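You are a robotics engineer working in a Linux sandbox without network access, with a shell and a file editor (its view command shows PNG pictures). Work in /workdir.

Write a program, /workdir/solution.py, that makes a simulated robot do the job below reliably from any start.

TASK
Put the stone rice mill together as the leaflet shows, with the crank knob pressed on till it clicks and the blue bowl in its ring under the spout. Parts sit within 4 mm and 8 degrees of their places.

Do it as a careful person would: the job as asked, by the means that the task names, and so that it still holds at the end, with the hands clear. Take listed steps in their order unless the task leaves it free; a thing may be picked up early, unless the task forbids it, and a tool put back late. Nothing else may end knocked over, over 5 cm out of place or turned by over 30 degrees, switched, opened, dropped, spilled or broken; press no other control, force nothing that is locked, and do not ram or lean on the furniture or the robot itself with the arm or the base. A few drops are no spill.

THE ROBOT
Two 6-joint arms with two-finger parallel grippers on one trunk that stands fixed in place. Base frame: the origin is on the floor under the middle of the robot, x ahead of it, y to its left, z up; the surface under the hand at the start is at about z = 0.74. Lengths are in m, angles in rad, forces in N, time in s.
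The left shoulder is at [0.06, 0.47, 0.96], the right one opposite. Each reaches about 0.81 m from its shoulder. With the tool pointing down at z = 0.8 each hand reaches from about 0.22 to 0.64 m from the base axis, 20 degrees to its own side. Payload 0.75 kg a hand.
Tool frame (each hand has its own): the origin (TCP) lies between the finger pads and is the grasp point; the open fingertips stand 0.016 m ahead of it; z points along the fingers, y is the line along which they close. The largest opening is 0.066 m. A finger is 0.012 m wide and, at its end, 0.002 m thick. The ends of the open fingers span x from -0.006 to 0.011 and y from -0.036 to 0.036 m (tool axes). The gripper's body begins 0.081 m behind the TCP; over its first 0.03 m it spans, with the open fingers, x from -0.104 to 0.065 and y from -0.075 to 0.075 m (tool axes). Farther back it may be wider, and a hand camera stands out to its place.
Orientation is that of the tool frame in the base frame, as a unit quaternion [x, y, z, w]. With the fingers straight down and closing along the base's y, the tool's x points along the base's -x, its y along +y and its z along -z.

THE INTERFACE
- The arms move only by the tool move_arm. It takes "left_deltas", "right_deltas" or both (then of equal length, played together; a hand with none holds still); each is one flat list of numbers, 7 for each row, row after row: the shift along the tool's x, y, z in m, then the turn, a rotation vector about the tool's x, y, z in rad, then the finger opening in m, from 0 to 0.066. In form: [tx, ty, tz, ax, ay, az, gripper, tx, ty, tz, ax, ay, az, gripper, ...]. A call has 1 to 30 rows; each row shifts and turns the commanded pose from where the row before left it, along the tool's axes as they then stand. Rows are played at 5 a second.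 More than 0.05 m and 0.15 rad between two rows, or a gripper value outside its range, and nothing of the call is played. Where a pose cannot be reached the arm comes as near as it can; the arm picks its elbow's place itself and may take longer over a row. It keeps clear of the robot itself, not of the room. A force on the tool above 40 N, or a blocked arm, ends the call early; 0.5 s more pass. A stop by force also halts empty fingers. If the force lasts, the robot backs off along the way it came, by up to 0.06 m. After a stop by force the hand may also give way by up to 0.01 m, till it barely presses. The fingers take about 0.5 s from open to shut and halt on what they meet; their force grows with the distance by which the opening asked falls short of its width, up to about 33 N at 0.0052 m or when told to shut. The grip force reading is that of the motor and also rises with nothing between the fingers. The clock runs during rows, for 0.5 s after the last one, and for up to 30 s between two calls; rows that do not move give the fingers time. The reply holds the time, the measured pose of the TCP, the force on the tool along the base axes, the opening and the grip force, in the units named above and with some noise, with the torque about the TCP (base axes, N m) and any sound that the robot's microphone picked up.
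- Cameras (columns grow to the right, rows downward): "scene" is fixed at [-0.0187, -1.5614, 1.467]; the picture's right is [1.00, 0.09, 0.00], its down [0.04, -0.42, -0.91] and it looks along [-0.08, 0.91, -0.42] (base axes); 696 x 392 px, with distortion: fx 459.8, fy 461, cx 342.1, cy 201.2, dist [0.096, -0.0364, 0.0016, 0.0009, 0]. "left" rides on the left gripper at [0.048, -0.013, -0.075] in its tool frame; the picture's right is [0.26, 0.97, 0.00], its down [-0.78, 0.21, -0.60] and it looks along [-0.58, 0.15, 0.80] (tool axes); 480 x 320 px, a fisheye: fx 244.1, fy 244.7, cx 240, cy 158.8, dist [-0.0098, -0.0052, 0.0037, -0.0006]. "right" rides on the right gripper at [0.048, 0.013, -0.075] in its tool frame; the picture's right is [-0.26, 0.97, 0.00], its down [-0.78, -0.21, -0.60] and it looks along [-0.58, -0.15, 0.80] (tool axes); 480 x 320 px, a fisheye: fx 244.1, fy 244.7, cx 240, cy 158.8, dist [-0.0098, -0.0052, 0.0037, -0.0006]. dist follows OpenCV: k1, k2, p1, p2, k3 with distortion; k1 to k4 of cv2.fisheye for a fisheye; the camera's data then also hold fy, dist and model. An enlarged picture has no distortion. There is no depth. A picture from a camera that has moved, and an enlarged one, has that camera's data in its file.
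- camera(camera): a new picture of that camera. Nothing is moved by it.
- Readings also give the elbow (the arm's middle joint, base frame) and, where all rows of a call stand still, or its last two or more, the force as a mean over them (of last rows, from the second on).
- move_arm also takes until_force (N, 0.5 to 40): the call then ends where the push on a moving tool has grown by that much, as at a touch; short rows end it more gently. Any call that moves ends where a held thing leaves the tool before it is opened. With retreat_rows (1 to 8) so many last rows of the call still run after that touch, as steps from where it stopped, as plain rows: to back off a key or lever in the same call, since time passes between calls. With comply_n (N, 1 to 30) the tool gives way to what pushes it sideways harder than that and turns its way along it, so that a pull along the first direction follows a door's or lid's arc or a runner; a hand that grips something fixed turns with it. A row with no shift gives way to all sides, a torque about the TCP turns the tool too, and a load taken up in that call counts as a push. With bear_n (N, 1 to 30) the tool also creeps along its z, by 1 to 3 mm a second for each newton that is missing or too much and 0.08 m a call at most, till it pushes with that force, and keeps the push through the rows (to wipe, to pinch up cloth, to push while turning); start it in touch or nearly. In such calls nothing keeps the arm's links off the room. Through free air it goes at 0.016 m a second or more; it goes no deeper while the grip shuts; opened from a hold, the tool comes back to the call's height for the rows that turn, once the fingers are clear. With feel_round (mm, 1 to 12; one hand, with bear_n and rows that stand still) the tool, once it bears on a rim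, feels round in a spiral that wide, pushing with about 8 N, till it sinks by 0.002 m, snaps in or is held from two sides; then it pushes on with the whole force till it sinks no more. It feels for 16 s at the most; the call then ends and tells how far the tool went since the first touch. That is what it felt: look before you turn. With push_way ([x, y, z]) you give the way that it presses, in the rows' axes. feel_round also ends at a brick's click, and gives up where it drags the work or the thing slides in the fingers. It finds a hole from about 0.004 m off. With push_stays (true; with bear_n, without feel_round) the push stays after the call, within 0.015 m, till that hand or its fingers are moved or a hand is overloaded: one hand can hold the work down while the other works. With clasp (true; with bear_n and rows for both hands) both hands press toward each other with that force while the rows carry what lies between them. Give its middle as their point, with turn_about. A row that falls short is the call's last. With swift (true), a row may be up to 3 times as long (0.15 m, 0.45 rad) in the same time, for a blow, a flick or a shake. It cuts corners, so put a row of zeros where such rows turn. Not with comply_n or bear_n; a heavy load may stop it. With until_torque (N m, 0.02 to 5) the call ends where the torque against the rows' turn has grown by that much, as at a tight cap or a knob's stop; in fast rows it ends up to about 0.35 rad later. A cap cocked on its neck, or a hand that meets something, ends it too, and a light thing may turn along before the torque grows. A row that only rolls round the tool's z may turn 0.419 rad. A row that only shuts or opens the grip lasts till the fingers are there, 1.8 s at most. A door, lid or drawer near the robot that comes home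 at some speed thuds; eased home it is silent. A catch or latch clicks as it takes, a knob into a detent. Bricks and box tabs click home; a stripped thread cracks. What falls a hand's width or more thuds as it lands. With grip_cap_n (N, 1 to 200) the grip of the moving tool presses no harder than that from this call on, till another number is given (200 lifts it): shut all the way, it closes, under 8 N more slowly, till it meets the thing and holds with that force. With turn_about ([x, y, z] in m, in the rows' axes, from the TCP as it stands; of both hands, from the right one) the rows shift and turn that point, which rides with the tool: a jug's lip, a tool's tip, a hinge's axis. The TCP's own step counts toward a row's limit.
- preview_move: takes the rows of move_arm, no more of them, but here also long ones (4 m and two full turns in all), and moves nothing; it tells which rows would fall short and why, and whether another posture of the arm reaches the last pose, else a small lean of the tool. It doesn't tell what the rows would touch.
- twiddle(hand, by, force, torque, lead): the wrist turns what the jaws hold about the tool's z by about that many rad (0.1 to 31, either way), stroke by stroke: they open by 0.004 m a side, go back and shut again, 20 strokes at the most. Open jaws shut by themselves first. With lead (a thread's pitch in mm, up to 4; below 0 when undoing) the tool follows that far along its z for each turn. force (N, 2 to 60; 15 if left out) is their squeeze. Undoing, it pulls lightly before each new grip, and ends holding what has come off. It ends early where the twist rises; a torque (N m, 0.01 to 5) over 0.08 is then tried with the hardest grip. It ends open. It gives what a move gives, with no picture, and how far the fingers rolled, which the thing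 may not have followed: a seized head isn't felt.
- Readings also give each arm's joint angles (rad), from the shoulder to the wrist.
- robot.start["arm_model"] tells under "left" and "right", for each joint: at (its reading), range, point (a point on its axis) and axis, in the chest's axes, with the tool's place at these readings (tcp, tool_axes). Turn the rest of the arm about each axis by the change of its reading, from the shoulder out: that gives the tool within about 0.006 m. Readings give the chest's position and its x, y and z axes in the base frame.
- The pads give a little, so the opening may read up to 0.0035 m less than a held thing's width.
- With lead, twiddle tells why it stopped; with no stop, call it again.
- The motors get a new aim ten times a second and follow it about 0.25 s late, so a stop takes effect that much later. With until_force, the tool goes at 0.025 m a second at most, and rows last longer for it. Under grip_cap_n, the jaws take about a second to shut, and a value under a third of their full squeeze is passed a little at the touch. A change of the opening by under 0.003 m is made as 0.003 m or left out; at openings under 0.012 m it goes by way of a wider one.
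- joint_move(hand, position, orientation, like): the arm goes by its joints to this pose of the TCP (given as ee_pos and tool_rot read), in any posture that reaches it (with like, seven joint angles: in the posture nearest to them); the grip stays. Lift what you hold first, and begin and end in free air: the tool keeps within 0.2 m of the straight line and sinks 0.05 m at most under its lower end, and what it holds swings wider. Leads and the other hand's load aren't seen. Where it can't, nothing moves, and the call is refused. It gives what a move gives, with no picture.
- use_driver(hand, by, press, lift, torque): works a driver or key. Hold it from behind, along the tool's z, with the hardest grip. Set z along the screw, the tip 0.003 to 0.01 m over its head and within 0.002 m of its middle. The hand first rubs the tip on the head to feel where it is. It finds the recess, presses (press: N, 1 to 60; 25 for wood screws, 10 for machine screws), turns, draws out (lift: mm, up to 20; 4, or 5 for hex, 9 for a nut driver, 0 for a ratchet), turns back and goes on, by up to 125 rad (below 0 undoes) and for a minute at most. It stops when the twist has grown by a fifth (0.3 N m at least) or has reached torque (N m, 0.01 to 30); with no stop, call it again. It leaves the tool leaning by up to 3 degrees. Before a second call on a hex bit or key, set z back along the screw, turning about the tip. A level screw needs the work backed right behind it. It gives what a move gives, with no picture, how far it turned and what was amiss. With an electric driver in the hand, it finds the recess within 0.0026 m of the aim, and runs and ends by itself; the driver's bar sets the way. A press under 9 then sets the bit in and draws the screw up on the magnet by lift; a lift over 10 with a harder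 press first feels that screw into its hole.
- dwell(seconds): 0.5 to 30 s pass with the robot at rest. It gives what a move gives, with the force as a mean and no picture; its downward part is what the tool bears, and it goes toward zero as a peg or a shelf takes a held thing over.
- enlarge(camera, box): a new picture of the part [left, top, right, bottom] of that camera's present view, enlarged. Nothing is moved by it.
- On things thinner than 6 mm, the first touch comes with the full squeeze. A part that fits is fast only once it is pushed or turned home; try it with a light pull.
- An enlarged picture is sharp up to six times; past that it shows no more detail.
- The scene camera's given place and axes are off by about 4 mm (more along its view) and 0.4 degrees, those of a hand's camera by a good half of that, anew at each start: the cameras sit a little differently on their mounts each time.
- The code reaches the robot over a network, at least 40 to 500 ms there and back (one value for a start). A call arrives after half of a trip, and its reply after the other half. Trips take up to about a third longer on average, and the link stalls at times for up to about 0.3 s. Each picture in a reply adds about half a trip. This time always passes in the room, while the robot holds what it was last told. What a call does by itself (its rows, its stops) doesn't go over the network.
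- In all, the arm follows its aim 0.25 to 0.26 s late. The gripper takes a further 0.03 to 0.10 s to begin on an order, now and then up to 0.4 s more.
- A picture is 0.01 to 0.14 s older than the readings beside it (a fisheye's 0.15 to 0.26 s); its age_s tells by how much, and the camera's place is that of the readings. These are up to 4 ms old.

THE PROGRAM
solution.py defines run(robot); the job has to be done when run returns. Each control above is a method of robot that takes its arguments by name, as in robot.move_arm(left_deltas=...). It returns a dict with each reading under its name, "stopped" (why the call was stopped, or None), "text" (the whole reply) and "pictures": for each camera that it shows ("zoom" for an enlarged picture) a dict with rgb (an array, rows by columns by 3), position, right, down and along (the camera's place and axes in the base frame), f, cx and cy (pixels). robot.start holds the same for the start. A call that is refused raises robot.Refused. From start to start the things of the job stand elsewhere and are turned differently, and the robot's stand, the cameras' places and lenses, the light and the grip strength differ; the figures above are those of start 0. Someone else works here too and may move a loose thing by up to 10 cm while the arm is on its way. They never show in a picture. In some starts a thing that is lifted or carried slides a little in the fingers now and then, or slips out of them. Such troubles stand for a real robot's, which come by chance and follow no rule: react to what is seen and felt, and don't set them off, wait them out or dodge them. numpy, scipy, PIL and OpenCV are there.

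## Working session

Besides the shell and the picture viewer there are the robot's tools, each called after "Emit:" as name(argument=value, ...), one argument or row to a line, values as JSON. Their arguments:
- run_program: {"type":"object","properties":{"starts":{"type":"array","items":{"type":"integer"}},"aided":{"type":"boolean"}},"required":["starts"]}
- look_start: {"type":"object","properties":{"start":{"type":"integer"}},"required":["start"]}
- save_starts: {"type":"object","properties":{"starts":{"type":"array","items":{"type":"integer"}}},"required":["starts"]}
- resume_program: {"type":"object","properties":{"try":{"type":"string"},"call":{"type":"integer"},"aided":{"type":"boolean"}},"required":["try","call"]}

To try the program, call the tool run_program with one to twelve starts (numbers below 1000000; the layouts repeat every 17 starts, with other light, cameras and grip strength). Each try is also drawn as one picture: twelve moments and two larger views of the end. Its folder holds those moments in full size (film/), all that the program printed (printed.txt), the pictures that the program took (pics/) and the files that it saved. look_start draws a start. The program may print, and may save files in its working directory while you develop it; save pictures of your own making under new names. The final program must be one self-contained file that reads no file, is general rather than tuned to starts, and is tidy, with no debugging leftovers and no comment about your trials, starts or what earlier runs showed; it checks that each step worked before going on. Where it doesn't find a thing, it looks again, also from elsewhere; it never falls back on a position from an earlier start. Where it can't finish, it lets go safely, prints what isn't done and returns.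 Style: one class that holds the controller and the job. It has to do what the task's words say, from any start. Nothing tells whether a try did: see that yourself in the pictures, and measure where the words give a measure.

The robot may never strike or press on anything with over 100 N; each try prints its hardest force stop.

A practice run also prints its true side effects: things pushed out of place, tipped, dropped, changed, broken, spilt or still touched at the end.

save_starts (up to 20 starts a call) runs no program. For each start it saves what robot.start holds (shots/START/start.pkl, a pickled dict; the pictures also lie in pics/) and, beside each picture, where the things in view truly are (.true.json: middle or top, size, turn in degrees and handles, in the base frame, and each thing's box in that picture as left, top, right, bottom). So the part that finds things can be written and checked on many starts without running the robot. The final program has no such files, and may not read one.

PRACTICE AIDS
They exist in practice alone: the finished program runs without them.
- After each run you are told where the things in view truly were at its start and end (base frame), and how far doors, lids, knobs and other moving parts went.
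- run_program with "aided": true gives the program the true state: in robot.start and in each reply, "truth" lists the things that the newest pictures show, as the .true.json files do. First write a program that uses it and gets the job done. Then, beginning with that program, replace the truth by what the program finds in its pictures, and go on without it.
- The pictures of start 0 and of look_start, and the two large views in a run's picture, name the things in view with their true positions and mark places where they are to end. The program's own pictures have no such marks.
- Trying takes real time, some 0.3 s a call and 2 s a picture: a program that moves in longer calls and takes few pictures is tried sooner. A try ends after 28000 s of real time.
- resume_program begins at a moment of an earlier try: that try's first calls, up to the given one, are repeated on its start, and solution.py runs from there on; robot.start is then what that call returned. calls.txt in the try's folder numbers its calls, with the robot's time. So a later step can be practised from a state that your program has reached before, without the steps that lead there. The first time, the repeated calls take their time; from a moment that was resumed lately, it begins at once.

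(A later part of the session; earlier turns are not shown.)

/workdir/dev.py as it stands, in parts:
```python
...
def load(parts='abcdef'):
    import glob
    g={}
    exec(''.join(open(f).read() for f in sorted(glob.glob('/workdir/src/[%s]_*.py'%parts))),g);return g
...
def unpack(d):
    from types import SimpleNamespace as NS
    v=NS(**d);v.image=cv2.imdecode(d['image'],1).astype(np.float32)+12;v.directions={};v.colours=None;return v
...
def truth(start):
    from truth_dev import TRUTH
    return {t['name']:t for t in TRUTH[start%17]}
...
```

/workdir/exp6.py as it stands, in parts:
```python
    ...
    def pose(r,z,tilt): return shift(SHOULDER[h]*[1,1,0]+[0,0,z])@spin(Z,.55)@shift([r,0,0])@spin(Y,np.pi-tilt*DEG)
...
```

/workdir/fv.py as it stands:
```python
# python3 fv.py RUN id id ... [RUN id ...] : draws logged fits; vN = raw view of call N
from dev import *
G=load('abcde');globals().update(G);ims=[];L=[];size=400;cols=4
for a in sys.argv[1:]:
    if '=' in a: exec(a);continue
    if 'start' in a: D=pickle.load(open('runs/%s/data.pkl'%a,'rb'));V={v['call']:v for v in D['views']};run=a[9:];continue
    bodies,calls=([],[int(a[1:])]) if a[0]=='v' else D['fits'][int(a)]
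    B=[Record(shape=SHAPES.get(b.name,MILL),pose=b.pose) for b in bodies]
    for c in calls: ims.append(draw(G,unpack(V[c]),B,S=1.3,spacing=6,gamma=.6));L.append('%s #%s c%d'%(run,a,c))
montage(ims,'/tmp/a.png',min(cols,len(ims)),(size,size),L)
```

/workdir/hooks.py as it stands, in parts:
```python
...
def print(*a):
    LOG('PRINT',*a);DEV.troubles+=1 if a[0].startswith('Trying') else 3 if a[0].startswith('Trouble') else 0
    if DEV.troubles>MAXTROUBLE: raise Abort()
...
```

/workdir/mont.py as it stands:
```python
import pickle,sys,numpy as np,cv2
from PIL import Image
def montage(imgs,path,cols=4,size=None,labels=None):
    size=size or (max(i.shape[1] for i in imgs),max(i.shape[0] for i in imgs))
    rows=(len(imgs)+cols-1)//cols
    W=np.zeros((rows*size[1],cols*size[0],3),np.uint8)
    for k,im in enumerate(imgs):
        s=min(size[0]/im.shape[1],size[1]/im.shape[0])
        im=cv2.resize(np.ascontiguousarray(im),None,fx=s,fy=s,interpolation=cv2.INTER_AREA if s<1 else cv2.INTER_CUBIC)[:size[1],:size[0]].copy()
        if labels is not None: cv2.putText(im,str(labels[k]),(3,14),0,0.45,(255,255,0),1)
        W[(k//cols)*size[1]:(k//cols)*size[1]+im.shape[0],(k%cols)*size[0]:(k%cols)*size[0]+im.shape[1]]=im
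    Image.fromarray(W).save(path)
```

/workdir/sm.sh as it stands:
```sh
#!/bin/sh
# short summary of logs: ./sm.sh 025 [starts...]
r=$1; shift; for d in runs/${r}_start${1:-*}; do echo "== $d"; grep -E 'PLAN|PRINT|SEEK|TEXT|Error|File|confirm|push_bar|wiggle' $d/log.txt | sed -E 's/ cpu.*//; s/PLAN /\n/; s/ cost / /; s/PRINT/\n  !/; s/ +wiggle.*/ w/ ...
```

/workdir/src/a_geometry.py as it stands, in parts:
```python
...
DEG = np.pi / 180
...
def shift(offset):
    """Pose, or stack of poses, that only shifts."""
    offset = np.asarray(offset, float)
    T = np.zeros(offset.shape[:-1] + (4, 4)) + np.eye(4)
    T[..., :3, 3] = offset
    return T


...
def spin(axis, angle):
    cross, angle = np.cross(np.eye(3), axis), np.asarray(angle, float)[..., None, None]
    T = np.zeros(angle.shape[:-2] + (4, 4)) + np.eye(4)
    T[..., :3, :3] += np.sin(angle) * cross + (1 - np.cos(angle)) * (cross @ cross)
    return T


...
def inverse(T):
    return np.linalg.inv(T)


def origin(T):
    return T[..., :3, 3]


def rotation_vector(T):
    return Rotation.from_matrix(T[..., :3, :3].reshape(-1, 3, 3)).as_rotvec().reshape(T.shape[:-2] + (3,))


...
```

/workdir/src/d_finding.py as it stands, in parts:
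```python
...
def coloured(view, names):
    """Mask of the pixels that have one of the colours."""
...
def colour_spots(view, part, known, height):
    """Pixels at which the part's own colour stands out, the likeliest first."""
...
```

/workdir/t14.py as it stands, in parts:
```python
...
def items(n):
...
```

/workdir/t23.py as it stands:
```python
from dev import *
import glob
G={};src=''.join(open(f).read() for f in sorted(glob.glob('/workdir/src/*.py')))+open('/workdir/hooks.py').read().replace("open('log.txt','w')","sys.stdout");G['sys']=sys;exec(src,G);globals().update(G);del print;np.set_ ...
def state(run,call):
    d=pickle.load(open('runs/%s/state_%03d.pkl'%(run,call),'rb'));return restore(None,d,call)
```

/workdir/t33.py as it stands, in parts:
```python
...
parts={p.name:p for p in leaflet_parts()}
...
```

View /workdir/runs/042_start146/film.png

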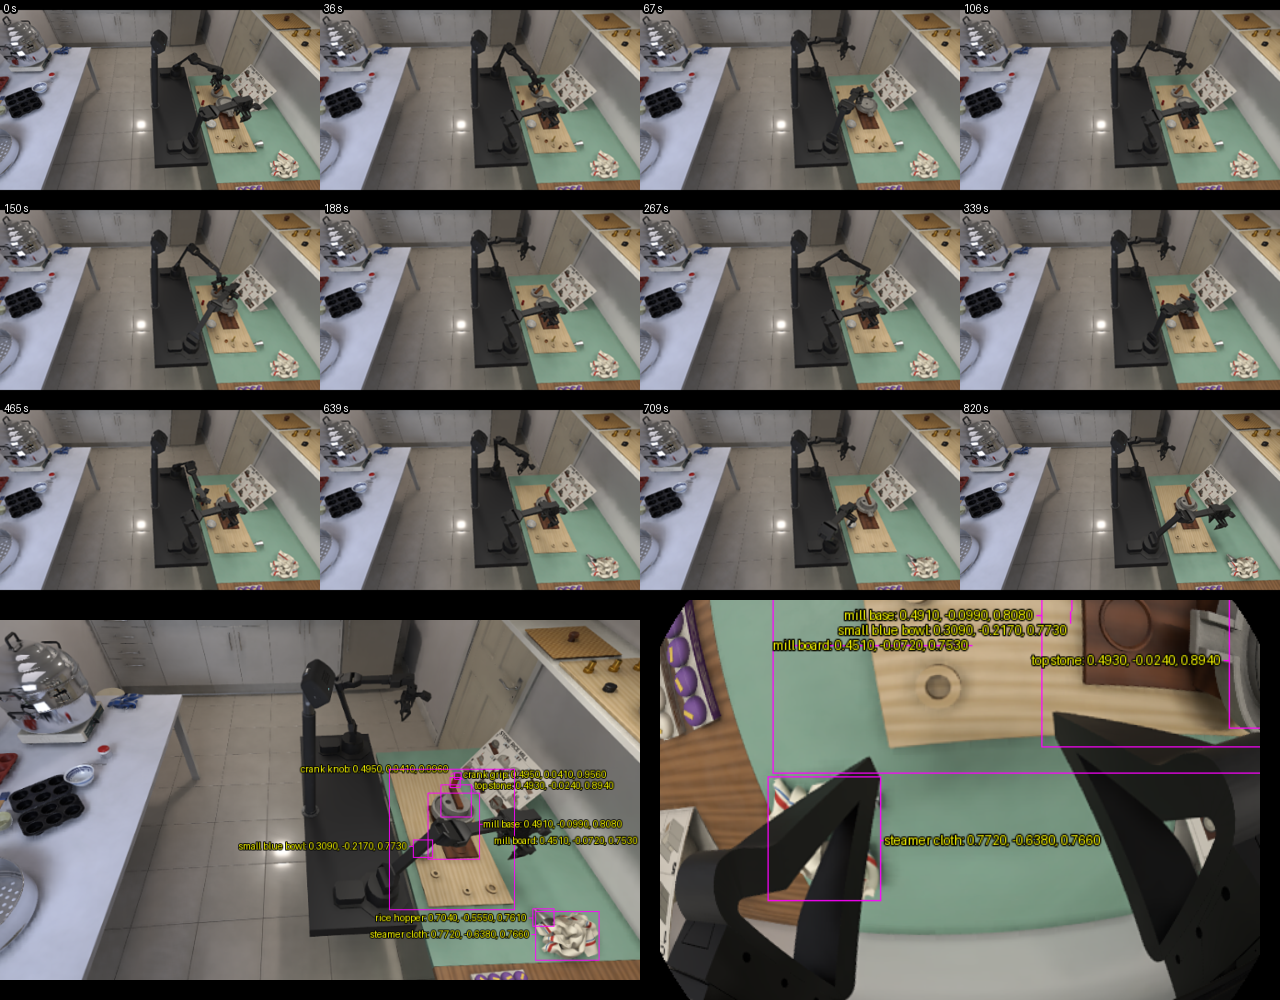

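```bash
cd /workdir; export OMP_NUM_THREADS=1; for d in runs/03[458]_start* runs/042*; do awk -v d=$d '/^PLAN/{p=$2; lean=$6} /refresh/{r=$0} /fingers.* 0.0 ->/{ if(p=="hopper") {n=split(r,a," "); print d, lean, a[n-3], $5, $6}}' $d/log.txt; done | sed 's/runs.//' | awk '$3!="t0"'; for d in runs/03[458]_start* runs/042*; do awk -v d=$d '/^PLAN/{p=$2; lean=$6} /refresh/{r=$0} /fingers.* 0.0 ->/{ if(p=="hopper") {n=split(r,a," "); if (a[n-3]=="t0") printf "%s ", $5}}' $d/log.txt; done; echo; grep -B22 -m1 STOP runs/042_start149/log.txt | head -10 | cut -c1-170;  grep -A12 'PLAN hopper' runs/042_start146/log.txt | cut -c1-150; python3 fv.py size=380 cols=4 042_start146 69 v528 v565 v596 v546 042_start149 10
```

```text
034_start4 38 t73 53.6 33N
034_start4 43^ t73 54.1 33N
038_start123 32 t73 53.4 33N
038_start123 19^ t74 53.3 33N
038_start129 22 t73 53.7 24N
038_start129 33^ t74 53.7 25N
042_start146 22 t74 53.3 28N
54.3 54.0 54.4 54.2 54.3 54.3 54.0 54.2 54.9 54.2 54.3 54.1 54.0 54.2 54.0 53.8 54.4 53.6 54.4 54.0 54.4 54.5 54.7 54.5 54.8 54.2 54.0 54.1 56.1 53.7 54.6 54.0 54.5 54.5 54.5 53.8 53.8 54.3 53.3 54.0 
   knob 1.00 [335.5 377.8 763.4] t0 y0 
   hopper 1.00 [ 711.3 -301.6  773.3] t0 y0 
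   bowl 1.00 [334.1  47.  773.2] t0 y0
PLAN peg right cost 4.4 36^ seat t=118 cpu 1.4
  refresh#10 peg 1.00 [ 386.2 -418.6  751.5] t93 y95 cpu 0.5
    s81 err [  5.9  -0.7 -43.3] [-2.4  0.1 -1.3] aim [ 6.8 -1.2  4. ] F [-8. -4.  3.]
    s82 err [  1.9   0.  -34.3] [-0.9 -0.3 -0.7] aim [ 6.8 -1.   3.7] F [-8. -3.  3.]
    s83 err [  2.2   1.  -25.4] [-0.1 -0.4 -0.4] aim [8.4 0.  3.5] F [-8. -3.  5.]
    s84 err [  0.3   0.6 -16.6] [-0.   0.1 -0. ] aim [8.  0.4 3.1] F [-8. -3.  5.]
    s85 err [ -1.3  -0.4 -11. ] [-0.   0.1 -0.2] aim [ 6.6 -0.2  2.8] F [-8. -3.  5.]
PLAN hopper right cost 8.3 22 [ 0.3  -0.01  0.76] t=599 cpu 2.6
  refresh#69 hopper 1.00 [ 665.3 -428.6  760.6] t74 y0 cpu 0.4
    s509 err [  1.1   0.9 -48.8] [-0.   0.1 -0.3] aim [ 6.2 -0.1  9.4] F [-11.  -0.   3.]
    s510 err [  0.7   1.3 -38.7] [ 0.  0. -0.] aim [ 6.6  0.9 10.5] F [-12.  -0.   4.]
    s511 err [ -0.    1.8 -31.3] [0.1 0.  0.2] aim [6.5 2.3 8.9] F [-12.  -0.   3.]
    s512 err [ -1.5   0.8 -24.7] [-0.1  0.5  0.2] aim [5.  2.6 6.4] F [-2. -1.  4.]
    s513 err [ -1.2   0.5 -16. ] [-0.1  0.6  0.2] aim [4.2 2.9 6.1] F [ 2. -0.  4.]
    s514 err [ 2.2  0.4 -6.5] [ 0.  -0.6 -0. ] aim [ 6.8  3.1 10. ] F [-19.  -0.   3.]
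    s515 err [ 0.4 -0.4 -5.4] [-0.1 -0.4 -0. ] aim [6.5 2.5 9.6] F [-12.   0.   4.]
    s516 err [-1.  -1.1 -6. ] [0.  0.2 0.1] aim [5.5 1.6 7.6] F [-3. -0.  3.]
    s517 err [-1.6 -1.  -5.2] [0.  0.2 0.1] aim [4.2 0.9 6.9] F [-2. -0.  4.]
    s518 err [-1.  -1.1 -4.1] [-0.1  0.3  0.1] aim [3.7 0.1 6.4] F [2. 1. 3.]
    s519 err [-0.2 -1.4 -2.3] [ 0.1  0.1 -0.5] aim [ 3.8 -1.   6.7] F [2. 0. 4.]Traceback (most recent call last):
  File "/workdir/fv.py", line 9, in <module>
    for c in calls: ims.append(draw(G,unpack(V[c]),B,S=1.3,spacing=6,gamma=.6));L.append('%s #%s c%d'%(run,a,c))
                                             ~^^^
KeyError: 528
```

View /tmp/a.png

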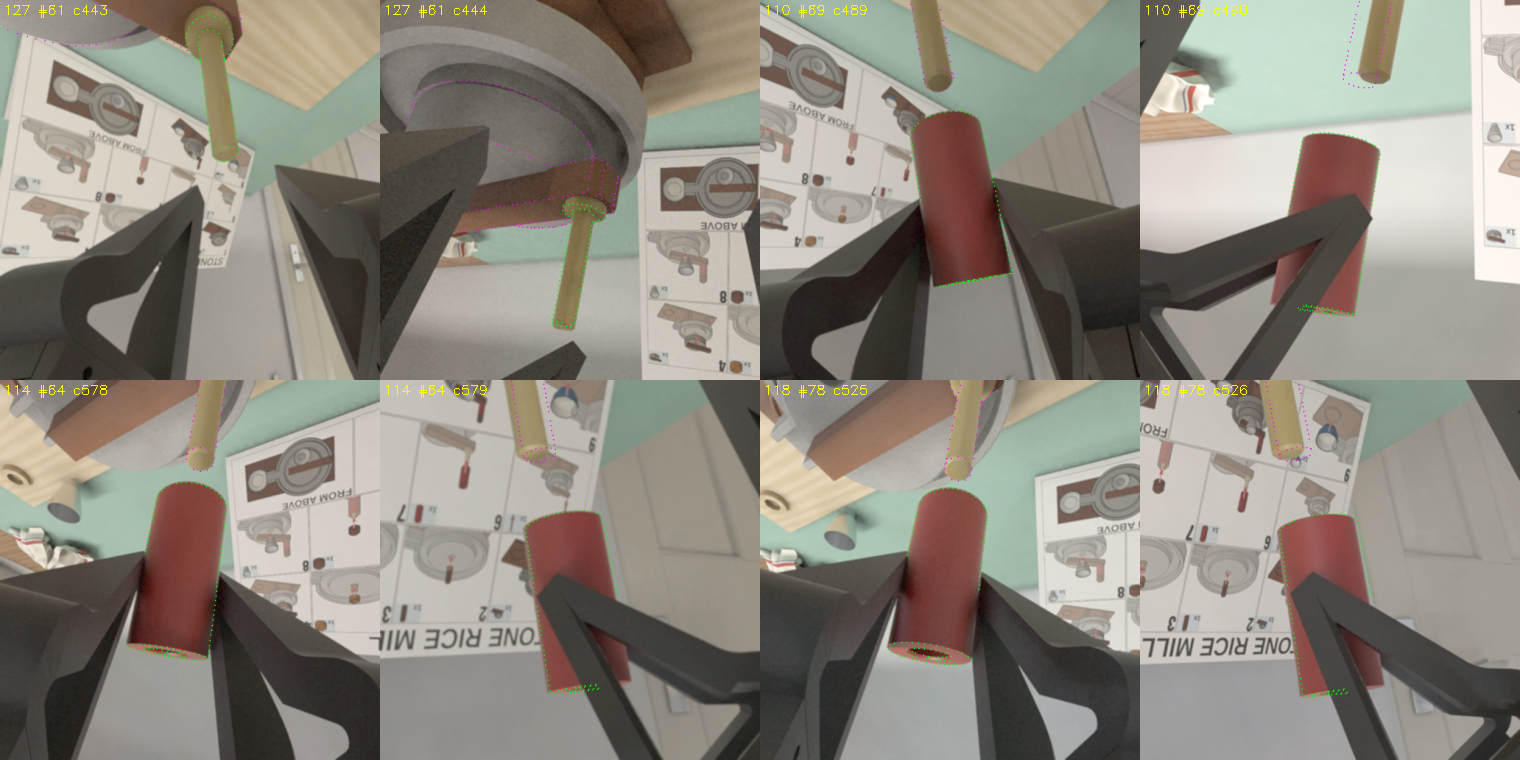

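```bash
cd /workdir; export OMP_NUM_THREADS=1; python3 fv.py size=380 cols=4 042_start146 69 v529 v566 v597 v547 70 042_start149 10 11
```

```text
(no output)
```

View /tmp/a.png

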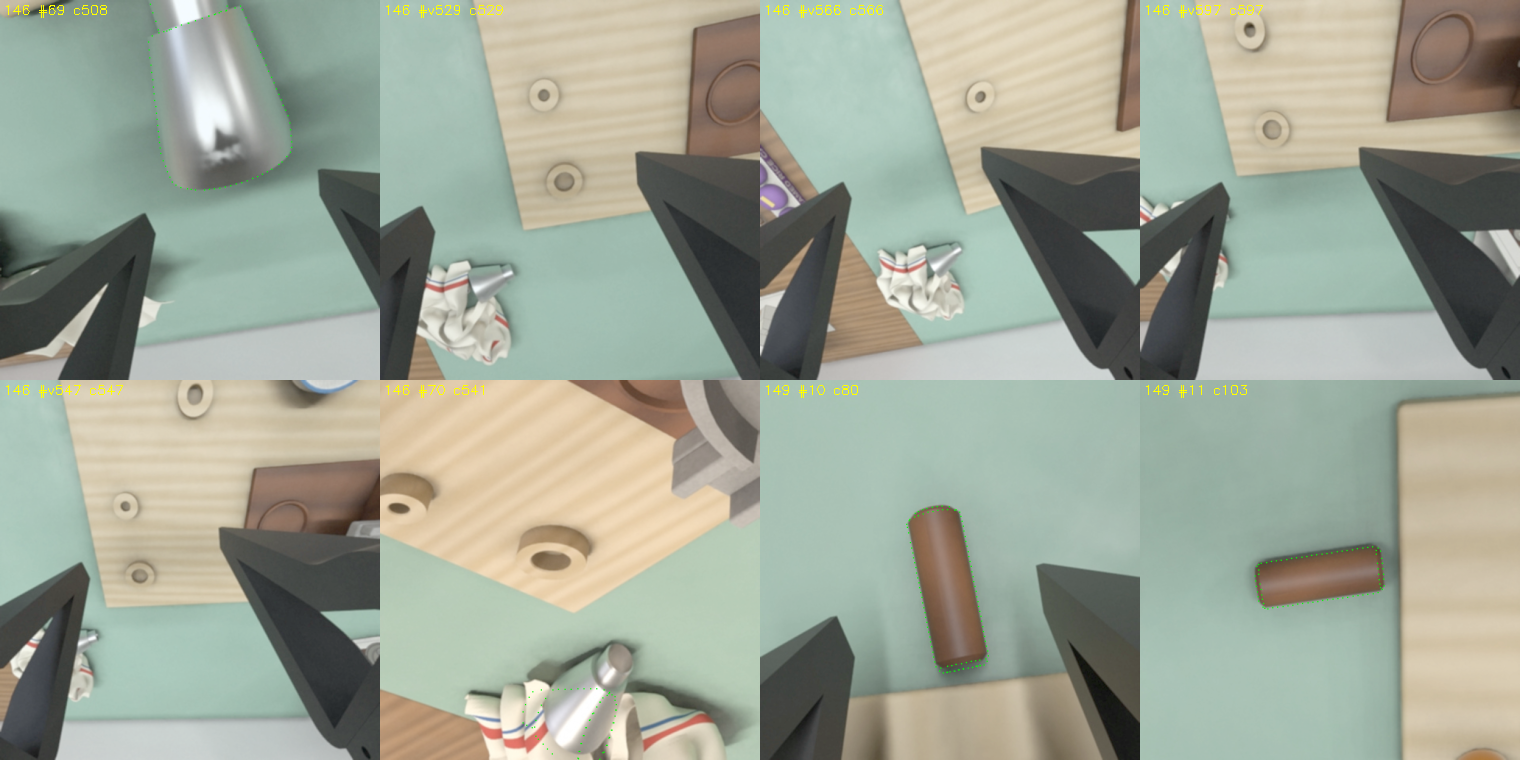

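```bash
cd /workdir; export OMP_NUM_THREADS=1; grep -B400 'STOP.*left the tool' runs/0[234]*/log.txt | grep -E 'PLAN|STOP.*left the tool' | awk '/PLAN/{p=$0} /STOP/{print p; print "      ",$0}' | cut -c1-150; ls -d runs/0[34]* | wc -l; cat dev.py | head -40; cat > t46.py <<'E'
from t23 import *
m=state('042_start146',527);D=pickle.load(open('runs/042_start146/data.pkl','rb'));V={v['call']:v for v in D['views']}
ims=[]
for c in (529,566,547,540):
    v=unpack(V[c]);p=m.parts['hopper'];known=[b for b in m.parts.values() if b is not p]+[m.mill]
    sp=colour_spots(v,p,known,m.mill.pose[2,3]);im=np.clip(v.image-12,0,255).astype(np.uint8).copy();k=coloured(v,['grey']);im[k]=im[k]//2+[120,0,120]
    for i,s in enumerate(sp): cv2.putText(im,str(i),tuple(map(int,s)),0,.6,(255,255,0),2)
    ims.append(im)
montage(ims,'/tmp/a.png',4,(400,400),['']*4)
E
python3 t46.py
```

```text
runs/028_start3/log.txt-PLAN bush right cost 3.4 30 seat t=162 cpu 0.6
       runs/028_start3/log.txt:  STOP stopped in row 6 (right hand): the held thing left the tool; the commanded pose is now the measured one
runs/035_start117/log.txt-PLAN bush left cost 2.5 15 seat t=346 cpu 0.3
       runs/035_start117/log.txt:  STOP stopped in row 6 (left hand): the held thing left the tool; the commanded pose is now the measured one
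runs/035_start118/log.txt-PLAN stone left cost 3.6 40 seat t=387 cpu 5.2
       runs/035_start118/log.txt:  STOP stopped in row 7 (left hand): the held thing left the tool; the commanded pose is now the measured one
runs/042_start146/log.txt-PLAN hopper right cost 8.3 22 [ 0.3  -0.01  0.76] t=599 cpu 2.6
       runs/042_start146/log.txt:  STOP stopped in row 6 (right hand): the held thing left the tool; the commanded pose is now the measured one
69
import sys,pickle,numpy as np,cv2
sys.path.insert(0,'/workdir')
from mont import montage
np.set_printoptions(precision=2,suppress=True,linewidth=170)
def load(parts='abcdef'):
    import glob
    g={}
    exec(''.join(open(f).read() for f in sorted(glob.glob('/workdir/src/[%s]_*.py'%parts))),g);return g
def draw(g,view,bodies,S=1.0,others=(),gamma=0.75,cols=((0,255,0),(255,0,255),(0,255,255),(255,255,0)),spacing=5):
    img=np.clip(255*(np.clip(view.image-12,0,255)/255.)**gamma,0,255).astype(np.uint8)
    img=cv2.resize(img,None,fx=S,fy=S,interpolation=cv2.INTER_CUBIC)
    for k,b in enumerate(bodies):
        P,_=g['outline'](b,view,[o for o in (*bodies,*others) if o is not b],spacing)
        for p in g['project'](view,P):
            x,y=int(round((p[0]+.5)*S-.5)),int(round((p[1]+.5)*S-.5))
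            if 0<=x<img.shape[1]-1 and 0<=y<img.shape[0]-1: img[y:y+(2 if S>1.2 else 1),x:x+(2 if S>1.2 else 1)]=cols[k%len(cols)]
    return img
def unpack(d):
    from types import SimpleNamespace as NS
    v=NS(**d);v.image=cv2.imdecode(d['image'],1).astype(np.float32)+12;v.directions={};v.colours=None;return v
def datasets():
    import glob
    return {int(p.split('start')[1].split('/')[0]):p for p in sorted(glob.glob('/workdir/runs/00[89]_*/data.pkl'))}
def truth(start):
    from truth_dev import TRUTH
    return {t['name']:t for t in TRUTH[start%17]}
def shape_fit(G,make,par,items,fixed=(),rounds=((5,1.5),(4,1),(3,.7),(3,.6)),sig=(0.15,0.5),psig=2.0,keep=None):
    """items: (view, pose, others); make(par)->shape. every item's pose gives by sig (deg, mm)."""
    from types import SimpleNamespace as NS
    par=dict(par);keys=[k for k in par if k not in fixed];n=len(keys);P0=[T for _,T,_ in items];xp=np.zeros((len(items),6));g=NS(**G)
    pr=np.diag(1/np.r_[[sig[0]*g.DEG]*3,[sig[1]*g.MM]*3]**2)
    def raw(p,v,T,step):
        pcs=[pc for s in make(p) for pc in g.solid_rim(s,g.apply(g.inverse(T),g.origin(v.pose)),step)];P,Tn,N=(g.rotate(T,np.concatenate(c)) for c in zip(*pcs));return P+g.origin(T),Tn,N
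    for L,s in rounds:
        data=[]
        for (v,T0,oth),x in zip(items,xp):
            c=g.apply(T0,make(par)[0].middle);T=g.twist(x,c)@T0;step=5.013*g.pixel_size(v,c);P,Tn,N=raw(par,v,T,step);ok=g.in_picture(v,g.project(v,P));eye=g.origin(v.pose)
            for b in(NS(shape=make(par),pose=T),*oth,*v.blockers): Q=P+3e-4*N;ok&=g.hit(b,Q,eye-Q)>1
            if keep: ok&=keep(g.apply(g.inverse(T),P))
            if ok.sum()<3: data.append(None);continue
```

View /tmp/a.png

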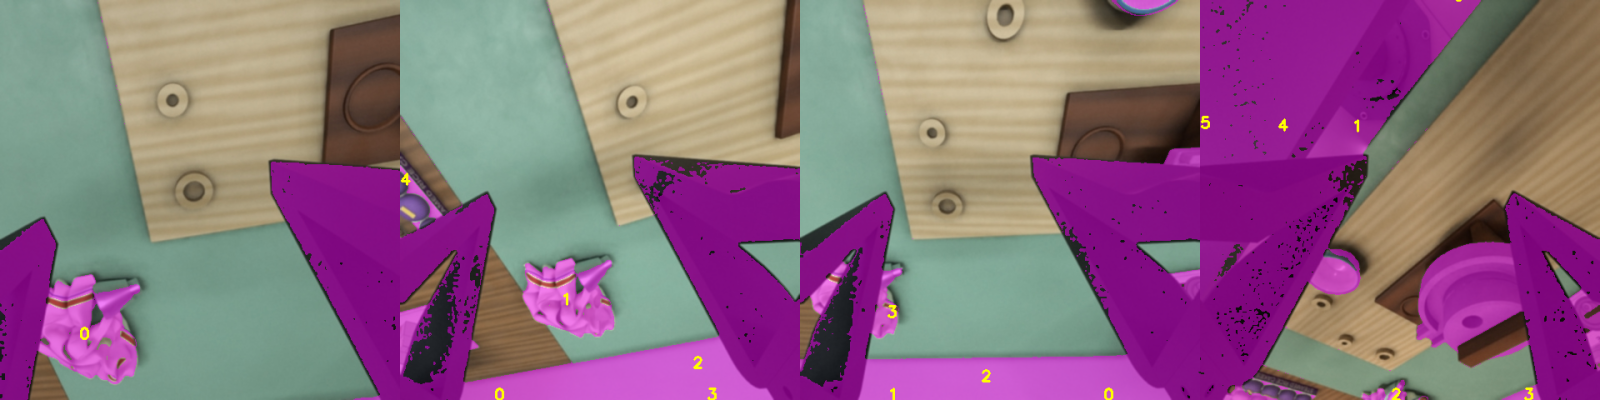

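```bash
cd /workdir; ./sm.sh 035 117 | cut -c1-220; ./sm.sh 035 118 | cut -c1-220; grep -h -A45 'STOP.*left the tool' runs/035_start118/log.txt | grep -v '^    s' | cut -c1-150 | head -40
```

```text
== runs/035_start117
peg right 11.5 1 [ 0.39 -0.14 0.76] t=195
peg left 5.5 35 seat t=260 ok#38 0.89/124 0.74 [ 0.4 0.1 -0.2] True
bush left 2.5 15 seat t=346
 ! Trouble: the left arm was stopped: stopped in row 6 (left hand): the held thing left the tool; the commanded pose is now the measured one. SEEK bush [ 0.35 -0.05 0.79]
bush left 2.5 15 seat t=381 ok#54 0.88/236 0.86 [-0. 0.1 -0.1] True
stone left 3.2 25 seat t=472 ok#63 0.79/318 0.83 [-0.3 -1. 0.5] True push c365 44.9
pin left 1.2 0 seat t=645 ok#75 0.86/171 0.79 [-0.1 -0.2 -2. ] True
grip left 1.2 0 seat t=731 ok#82 0.88/193 0.79 [-0.5 -1.1 -3. ] True
knob left 14.3 10^ [0.33 0.08 0.77] t=819
knob right 12.2 50 [ 0.33 -0.13 0.77] t=883
knob left 4.5 45 seat t=947 w w ok#96 0.89/189 0.77 [-0.9 -2. -0.8] True heard: snap
hopper left 3.1 35 seat t=1077 ok#103 0.88/359 0.76 [0.1 0.1 0.5] True
bowl left 1.4 12 seat t=1156 ok#111 0.87/356 0.76 [1. 0.4 0.1] True
 ! The mill is put together.
== runs/035_start118
peg right 3.2 35 seat t=142 w ok#21 0.89/117 0.75 [-0.2 -0.5 -0.1] True
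bush right 3.7 35 seat t=229 ok#32 0.90/211 0.86 [ 0.4 0.2 -0.1] True
stone left 5.5 5 [0.55 0.26 0.75] t=307
stone left 3.6 40 seat t=387
 ! Trouble: the left arm was stopped: stopped in row 7 (left hand): the held thing left the tool; the commanded pose is now the measured one. SEEK stone [0.59 0.24 0.84]
stone left 3.6 40 seat t=427 w w w ok#53 0.81/304 0.81 [-0.3 -1.5 0.4] True push c349 -39.7
pin right 3.3 0 [ 0.37 -0.12 0.75] t=583
pin left 2.0 30 seat t=644 w w w ok#73 0.87/204 0.76 [-0.2 0.2 -1.6] True
grip left 2.5 35 seat t=728 w ok#81 0.91/165 0.81 [ 0.3 -0.5 -0.6] True
knob left 3.5 30 seat t=814 heard: snap ok#89 0.87/223 0.52 [ 1.4 -1.6 -1.1] True
hopper right 2.8 35 seat t=887 w w ok#97 0.89/349 0.81 [-0.7 0.1 0.3] True
bowl right 1.4 13 seat t=961 ok#104 0.86/373 0.77 [ 1.2 0.4 -0.3] True
 ! The mill is put together.
  STOP stopped in row 7 (left hand): the held thing left the tool; the commanded pose is now the measured one
  RAISE play the left arm was stopped: stopped in row 7 (left hand): the held thing left the tool; the commanded pose is now the measured one
PRINT Trouble: the left arm was stopped: stopped in row 7 (left hand): the held thing left the tool; the commanded pose is now the measured one.
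  fingers 276 46.0 -> 45.6  0N
    rose 44 of 32
  fingers 280 66.0 -> 65.6  0N
SNAP 280 
  SEEK stone [0.59 0.24 0.84]
  scan 281 left [0.59 0.24 0.84]
    identify#45 stone 0.75 [568.4 252.3 771.9] t0 y101 cpu 2.5
surveyed 283 cpu 0 
   stone 1.00 [568.4 252.3 771.9] t0 y101
    review#46 pin 0.63 [ 370.3 -409.4  798.3] t0 y0
    review#47 hopper 0.70 [ 719.6 -286.6  773. ] t0 y0
    review#48 bowl 0.89 [ 374.9 -270.4  772.2] t0 y0
PLAN stone left cost 3.6 40 seat t=427 cpu 4.6
  refresh#49 stone 1.00 [569.2 254.  772.2] t0 y101 cpu 0.6
  approached c299 [ 0.9 -0.6  1.3]
  fingers 300 0.0 -> 25.9  31N
    rose 9 of 0
 insert 301 40 [-0.77  0.79  0.95 -0.07  0.7   0.1 ]
  carried c303 [  1.6   1.4 -12.3] [-0.77  0.74  0.87 -0.07  0.81  0.09]
  watch 2 0.24
  load#50 c307 stone 0.75 slid [3.5 0.6 3.4] [-0.2  0.2  0.5] tilt 1.0 | tgt 0.84/320 [-0.7  0.5  0.1] rel [ 0.1 -2.9 33.6] cpu 1.0
  approached c315 [ 1.  -1.8  1.1]
  load#51 c318 stone 0.72 slid [ 0.1 -0.6  0. ] [0.1 0.  0.1] tilt 0.6 | tgt 0.78/287 [-0.5  0.7  0.3] rel [-1.6  1.2 12.7] cpu 1.2
```

```bash
cd /workdir; export OMP_NUM_THREADS=1; cat > t47.py <<'E'
from t23 import *
import re
for d in sorted(glob.glob('runs/042_*')+glob.glob('runs/038_*')):
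    s=int(d.split('start')[1]);tr=truth(s);f=sorted(glob.glob(d+'/state_*'))[0];S=pickle.load(open(f,'rb'))
    t=tr['mill base'];M=shift([*t['centre'][:2],0.752])@spin(Z,t['yaw']*DEG)@shift([-0.0575,0,0]);b=tr['mill board'];B=shift([*b['centre'][:2],.752])@spin(Z,b['yaw']*DEG)
    e=inverse(inverse(M)@B)@inverse(S['mill'])@S['board'];print(s,s%17,(origin(e)*1e3).round(1),(rotation_vector(e)[2]/DEG).round(1),t['yaw'],b['yaw'])
E
python3 t47.py;  grep -A22 -m1 STOP runs/042_start149/log.txt | tail -8 | cut -c1-150
```

```text
110 8 [-0.1 -0.1  0. ] 0.0 -90.0 -90.0
111 9 [-0.8 -0.5  0. ] -0.2 -3.0 -89.0
115 13 [-0.4 -0.7  0. ] 0.0 -90.0 -90.0
120 1 [-2.  -0.6  0. ] 0.1 -91.0 -91.0
123 4 [ 1.2 -0.7  0. ] -0.0 -91.0 -91.0
124 5 [0.1 0.3 0. ] 0.2 -89.0 -89.0
126 7 [ 1. -1.  0.] -0.1 -93.0 -93.0
127 8 [-0.2 -0.2  0. ] 0.0 -90.0 -90.0
129 10 [-0.3  0.3  0. ] -0.0 -90.0 -90.0
130 11 [ 1.7 -0.5  0. ] -0.1 -88.0 -88.0
133 14 [-0.8  0.9  0. ] -0.1 -90.0 -90.0
134 15 [-0.1 -0.9  0. ] -0.0 -89.0 -89.0
136 0 [-0.4  1.1  0. ] -0.0 -89.0 -89.0
138 2 [0.5 1.2 0. ] -0.3 -164.0 -90.0
139 3 [ 0.2 -0.9  0. ] 0.1 -92.0 -92.0
141 5 [-0.2  1.1  0. ] 0.1 -89.0 -89.0
142 6 [-0.7 -1.7  0. ] 0.1 -89.0 -89.0
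144 8 [-2.7 -1.2  0. ] 0.1 -90.0 -90.0
145 9 [-0.5  0.2  0. ] -0.1 -3.0 -89.0
146 10 [-0.1  0.5  0. ] -0.0 -90.0 -90.0
148 12 [0.8 1.3 0. ] -0.1 -90.0 -90.0
149 13 [-2.5 -1.8  0. ] -0.0 -90.0 -90.0
151 15 [-0.4 -0.1  0. ] -0.0 -89.0 -89.0
152 16 [-0.4 -0.2  0. ] -0.2 -89.0 -89.0
    s113 err [  5.1  -2.2 -37.2] [ 1.4 -0.5  0.4] aim [ 6.3 -1.9  3.8] F [-7.  4.  4.]
    s114 err [  2.   -1.5 -28.9] [ 0.4 -0.1  0.4] aim [ 6.7 -2.9  3. ] F [-7.  3.  6.]
    s115 err [  0.9  -0.4 -19.8] [-0.2 -0.6  0.2] aim [ 6.9 -2.8  2.9] F [-8.  3.  5.]
    s116 err [  0.2  -0.1 -11.6] [-0.1  0.  -0.1] aim [ 6.8 -2.9  3.5] F [-8.  3.  5.]
    s117 err [-0.6  0.  -7.9] [-0.1  0.  -0.1] aim [ 6.2 -2.8  3.9] F [-7.  3.  5.]
    s118 err [-1.4  0.4 -6.7] [ 0.1  0.2 -0.1] aim [ 5.  -2.4  3.6] F [-3.  1.  4.]
    s119 err [-1.4  0.7 -5.2] [ 0.2  0.3 -0.1] aim [ 4.  -1.8  3.5] F [-2.  1.  4.]
    s120 err [-1.5  0.9 -4.9] [0.2 0.4 0.1] aim [ 2.9 -1.1  2.3] F [ 1. -1.  4.]
```

```bash
cd /workdir; python3 - <<'E'
import glob,re,collections,numpy as np
R=collections.defaultdict(list)
for f in glob.glob('runs/03[458]_*/log.txt')+glob.glob('runs/042_*/log.txt'):
    part=None;cur=[];held=False
    for l in open(f):
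        if l.startswith('PLAN'): part=l.split()[1];held=False
        if l.startswith(' push_bar'): part='bar';held=False
        if l.startswith(' insert') or l.startswith(' set_down'): held=True
        m=re.match(r'    s\d+ err \[(.*?)\].*aim \[(.*?)\] F \[(.*?)\]',l)
        if m: cur.append([float(x) for x in m[2].split()]+[float(x) for x in m[3].split()])
        elif l.startswith('  approached'):
            if cur: c=np.array(cur);R[part,held].append((c[:,2].min(),c[:,5].max(),f[5:17]))
            cur=[]
        else: cur=[]
for k,v in R.items(): v.sort();print(k,len(v),v[:3])
E
```

```text
('peg', False) 54 [(np.float64(-0.4), np.float64(6.0), '035_start117'), (np.float64(-0.3), np.float64(5.0), '034_start11/'), (np.float64(-0.3), np.float64(5.0), '038_start115')]
('peg', True) 94 [(np.float64(-0.4), np.float64(5.0), '038_start130'), (np.float64(-0.2), np.float64(5.0), '034_start11/'), (np.float64(0.2), np.float64(4.0), '042_start136')]
('bush', False) 50 [(np.float64(0.1), np.float64(6.0), '035_start102'), (np.float64(0.7), np.float64(4.0), '038_start123'), (np.float64(0.7), np.float64(5.0), '038_start129')]
('bush', True) 88 [(np.float64(0.1), np.float64(5.0), '038_start134'), (np.float64(1.2), np.float64(4.0), '035_start117'), (np.float64(1.2), np.float64(5.0), '038_start134')]
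('stone', False) 58 [(np.float64(-0.2), np.float64(5.0), '038_start124'), (np.float64(0.2), np.float64(4.0), '038_start134'), (np.float64(0.9), np.float64(4.0), '042_start149')]
('stone', True) 94 [(np.float64(-24.4), np.float64(-6.0), '042_start152'), (np.float64(-23.1), np.float64(-7.0), '038_start133'), (np.float64(-22.8), np.float64(-5.0), '035_start118')]
('bar', False) 52 [(np.float64(0.4), np.float64(5.0), '042_start151'), (np.float64(1.3), np.float64(5.0), '038_start115'), (np.float64(1.3), np.float64(5.0), '038_start127')]
('pin', False) 63 [(np.float64(-0.7), np.float64(5.0), '034_start1/l'), (np.float64(-0.7), np.float64(6.0), '038_start120'), (np.float64(-0.6), np.float64(5.0), '042_start136')]
('pin', True) 102 [(np.float64(1.3), np.float64(5.0), '035_start115'), (np.float64(1.8), np.float64(5.0), '038_start133'), (np.float64(1.9), np.float64(5.0), '035_start118')]
('grip', False) 41 [(np.float64(-1.5), np.float64(6.0), '042_start142'), (np.float64(-1.2), np.float64(5.0), '042_start151'), (np.float64(-0.9), np.float64(6.0), '038_start134')]
('grip', True) 98 [(np.float64(4.4), np.float64(5.0), '035_start117'), (np.float64(5.5), np.float64(6.0), '038_start130'), (np.float64(5.6), np.float64(7.0), '038_start111')]
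('knob', False) 44 [(np.float64(-2.6), np.float64(6.0), '038_start134'), (np.float64(-1.3), np.float64(5.0), '035_start117'), (np.float64(-1.2), np.float64(5.0), '038_start115')]
('knob', True) 97 [(np.float64(-2.6), np.float64(9.0), '038_start134'), (np.float64(0.9), np.float64(4.0), '038_start134'), (np.float64(1.2), np.float64(5.0), '035_start117')]
('hopper', False) 47 [(np.float64(-0.3), np.float64(5.0), '042_start142'), (np.float64(-0.2), np.float64(5.0), '042_start145'), (np.float64(-0.1), np.float64(5.0), '035_start108')]
('hopper', True) 81 [(np.float64(0.4), np.float64(5.0), '038_start134'), (np.float64(0.5), np.float64(5.0), '042_start151'), (np.float64(0.8), np.float64(6.0), '042_start151')]
('bowl', False) 36 [(np.float64(-2.1), np.float64(6.0), '042_start144'), (np.float64(-0.6), np.float64(5.0), '038_start134'), (np.float64(-0.6), np.float64(5.0), '042_start151')]
('bowl', True) 104 [(np.float64(2.4), np.float64(4.0), '038_start130'), (np.float64(2.5), np.float64(6.0), '038_start129'), (np.float64(2.8), np.float64(4.0), '034_start1/l')]
```

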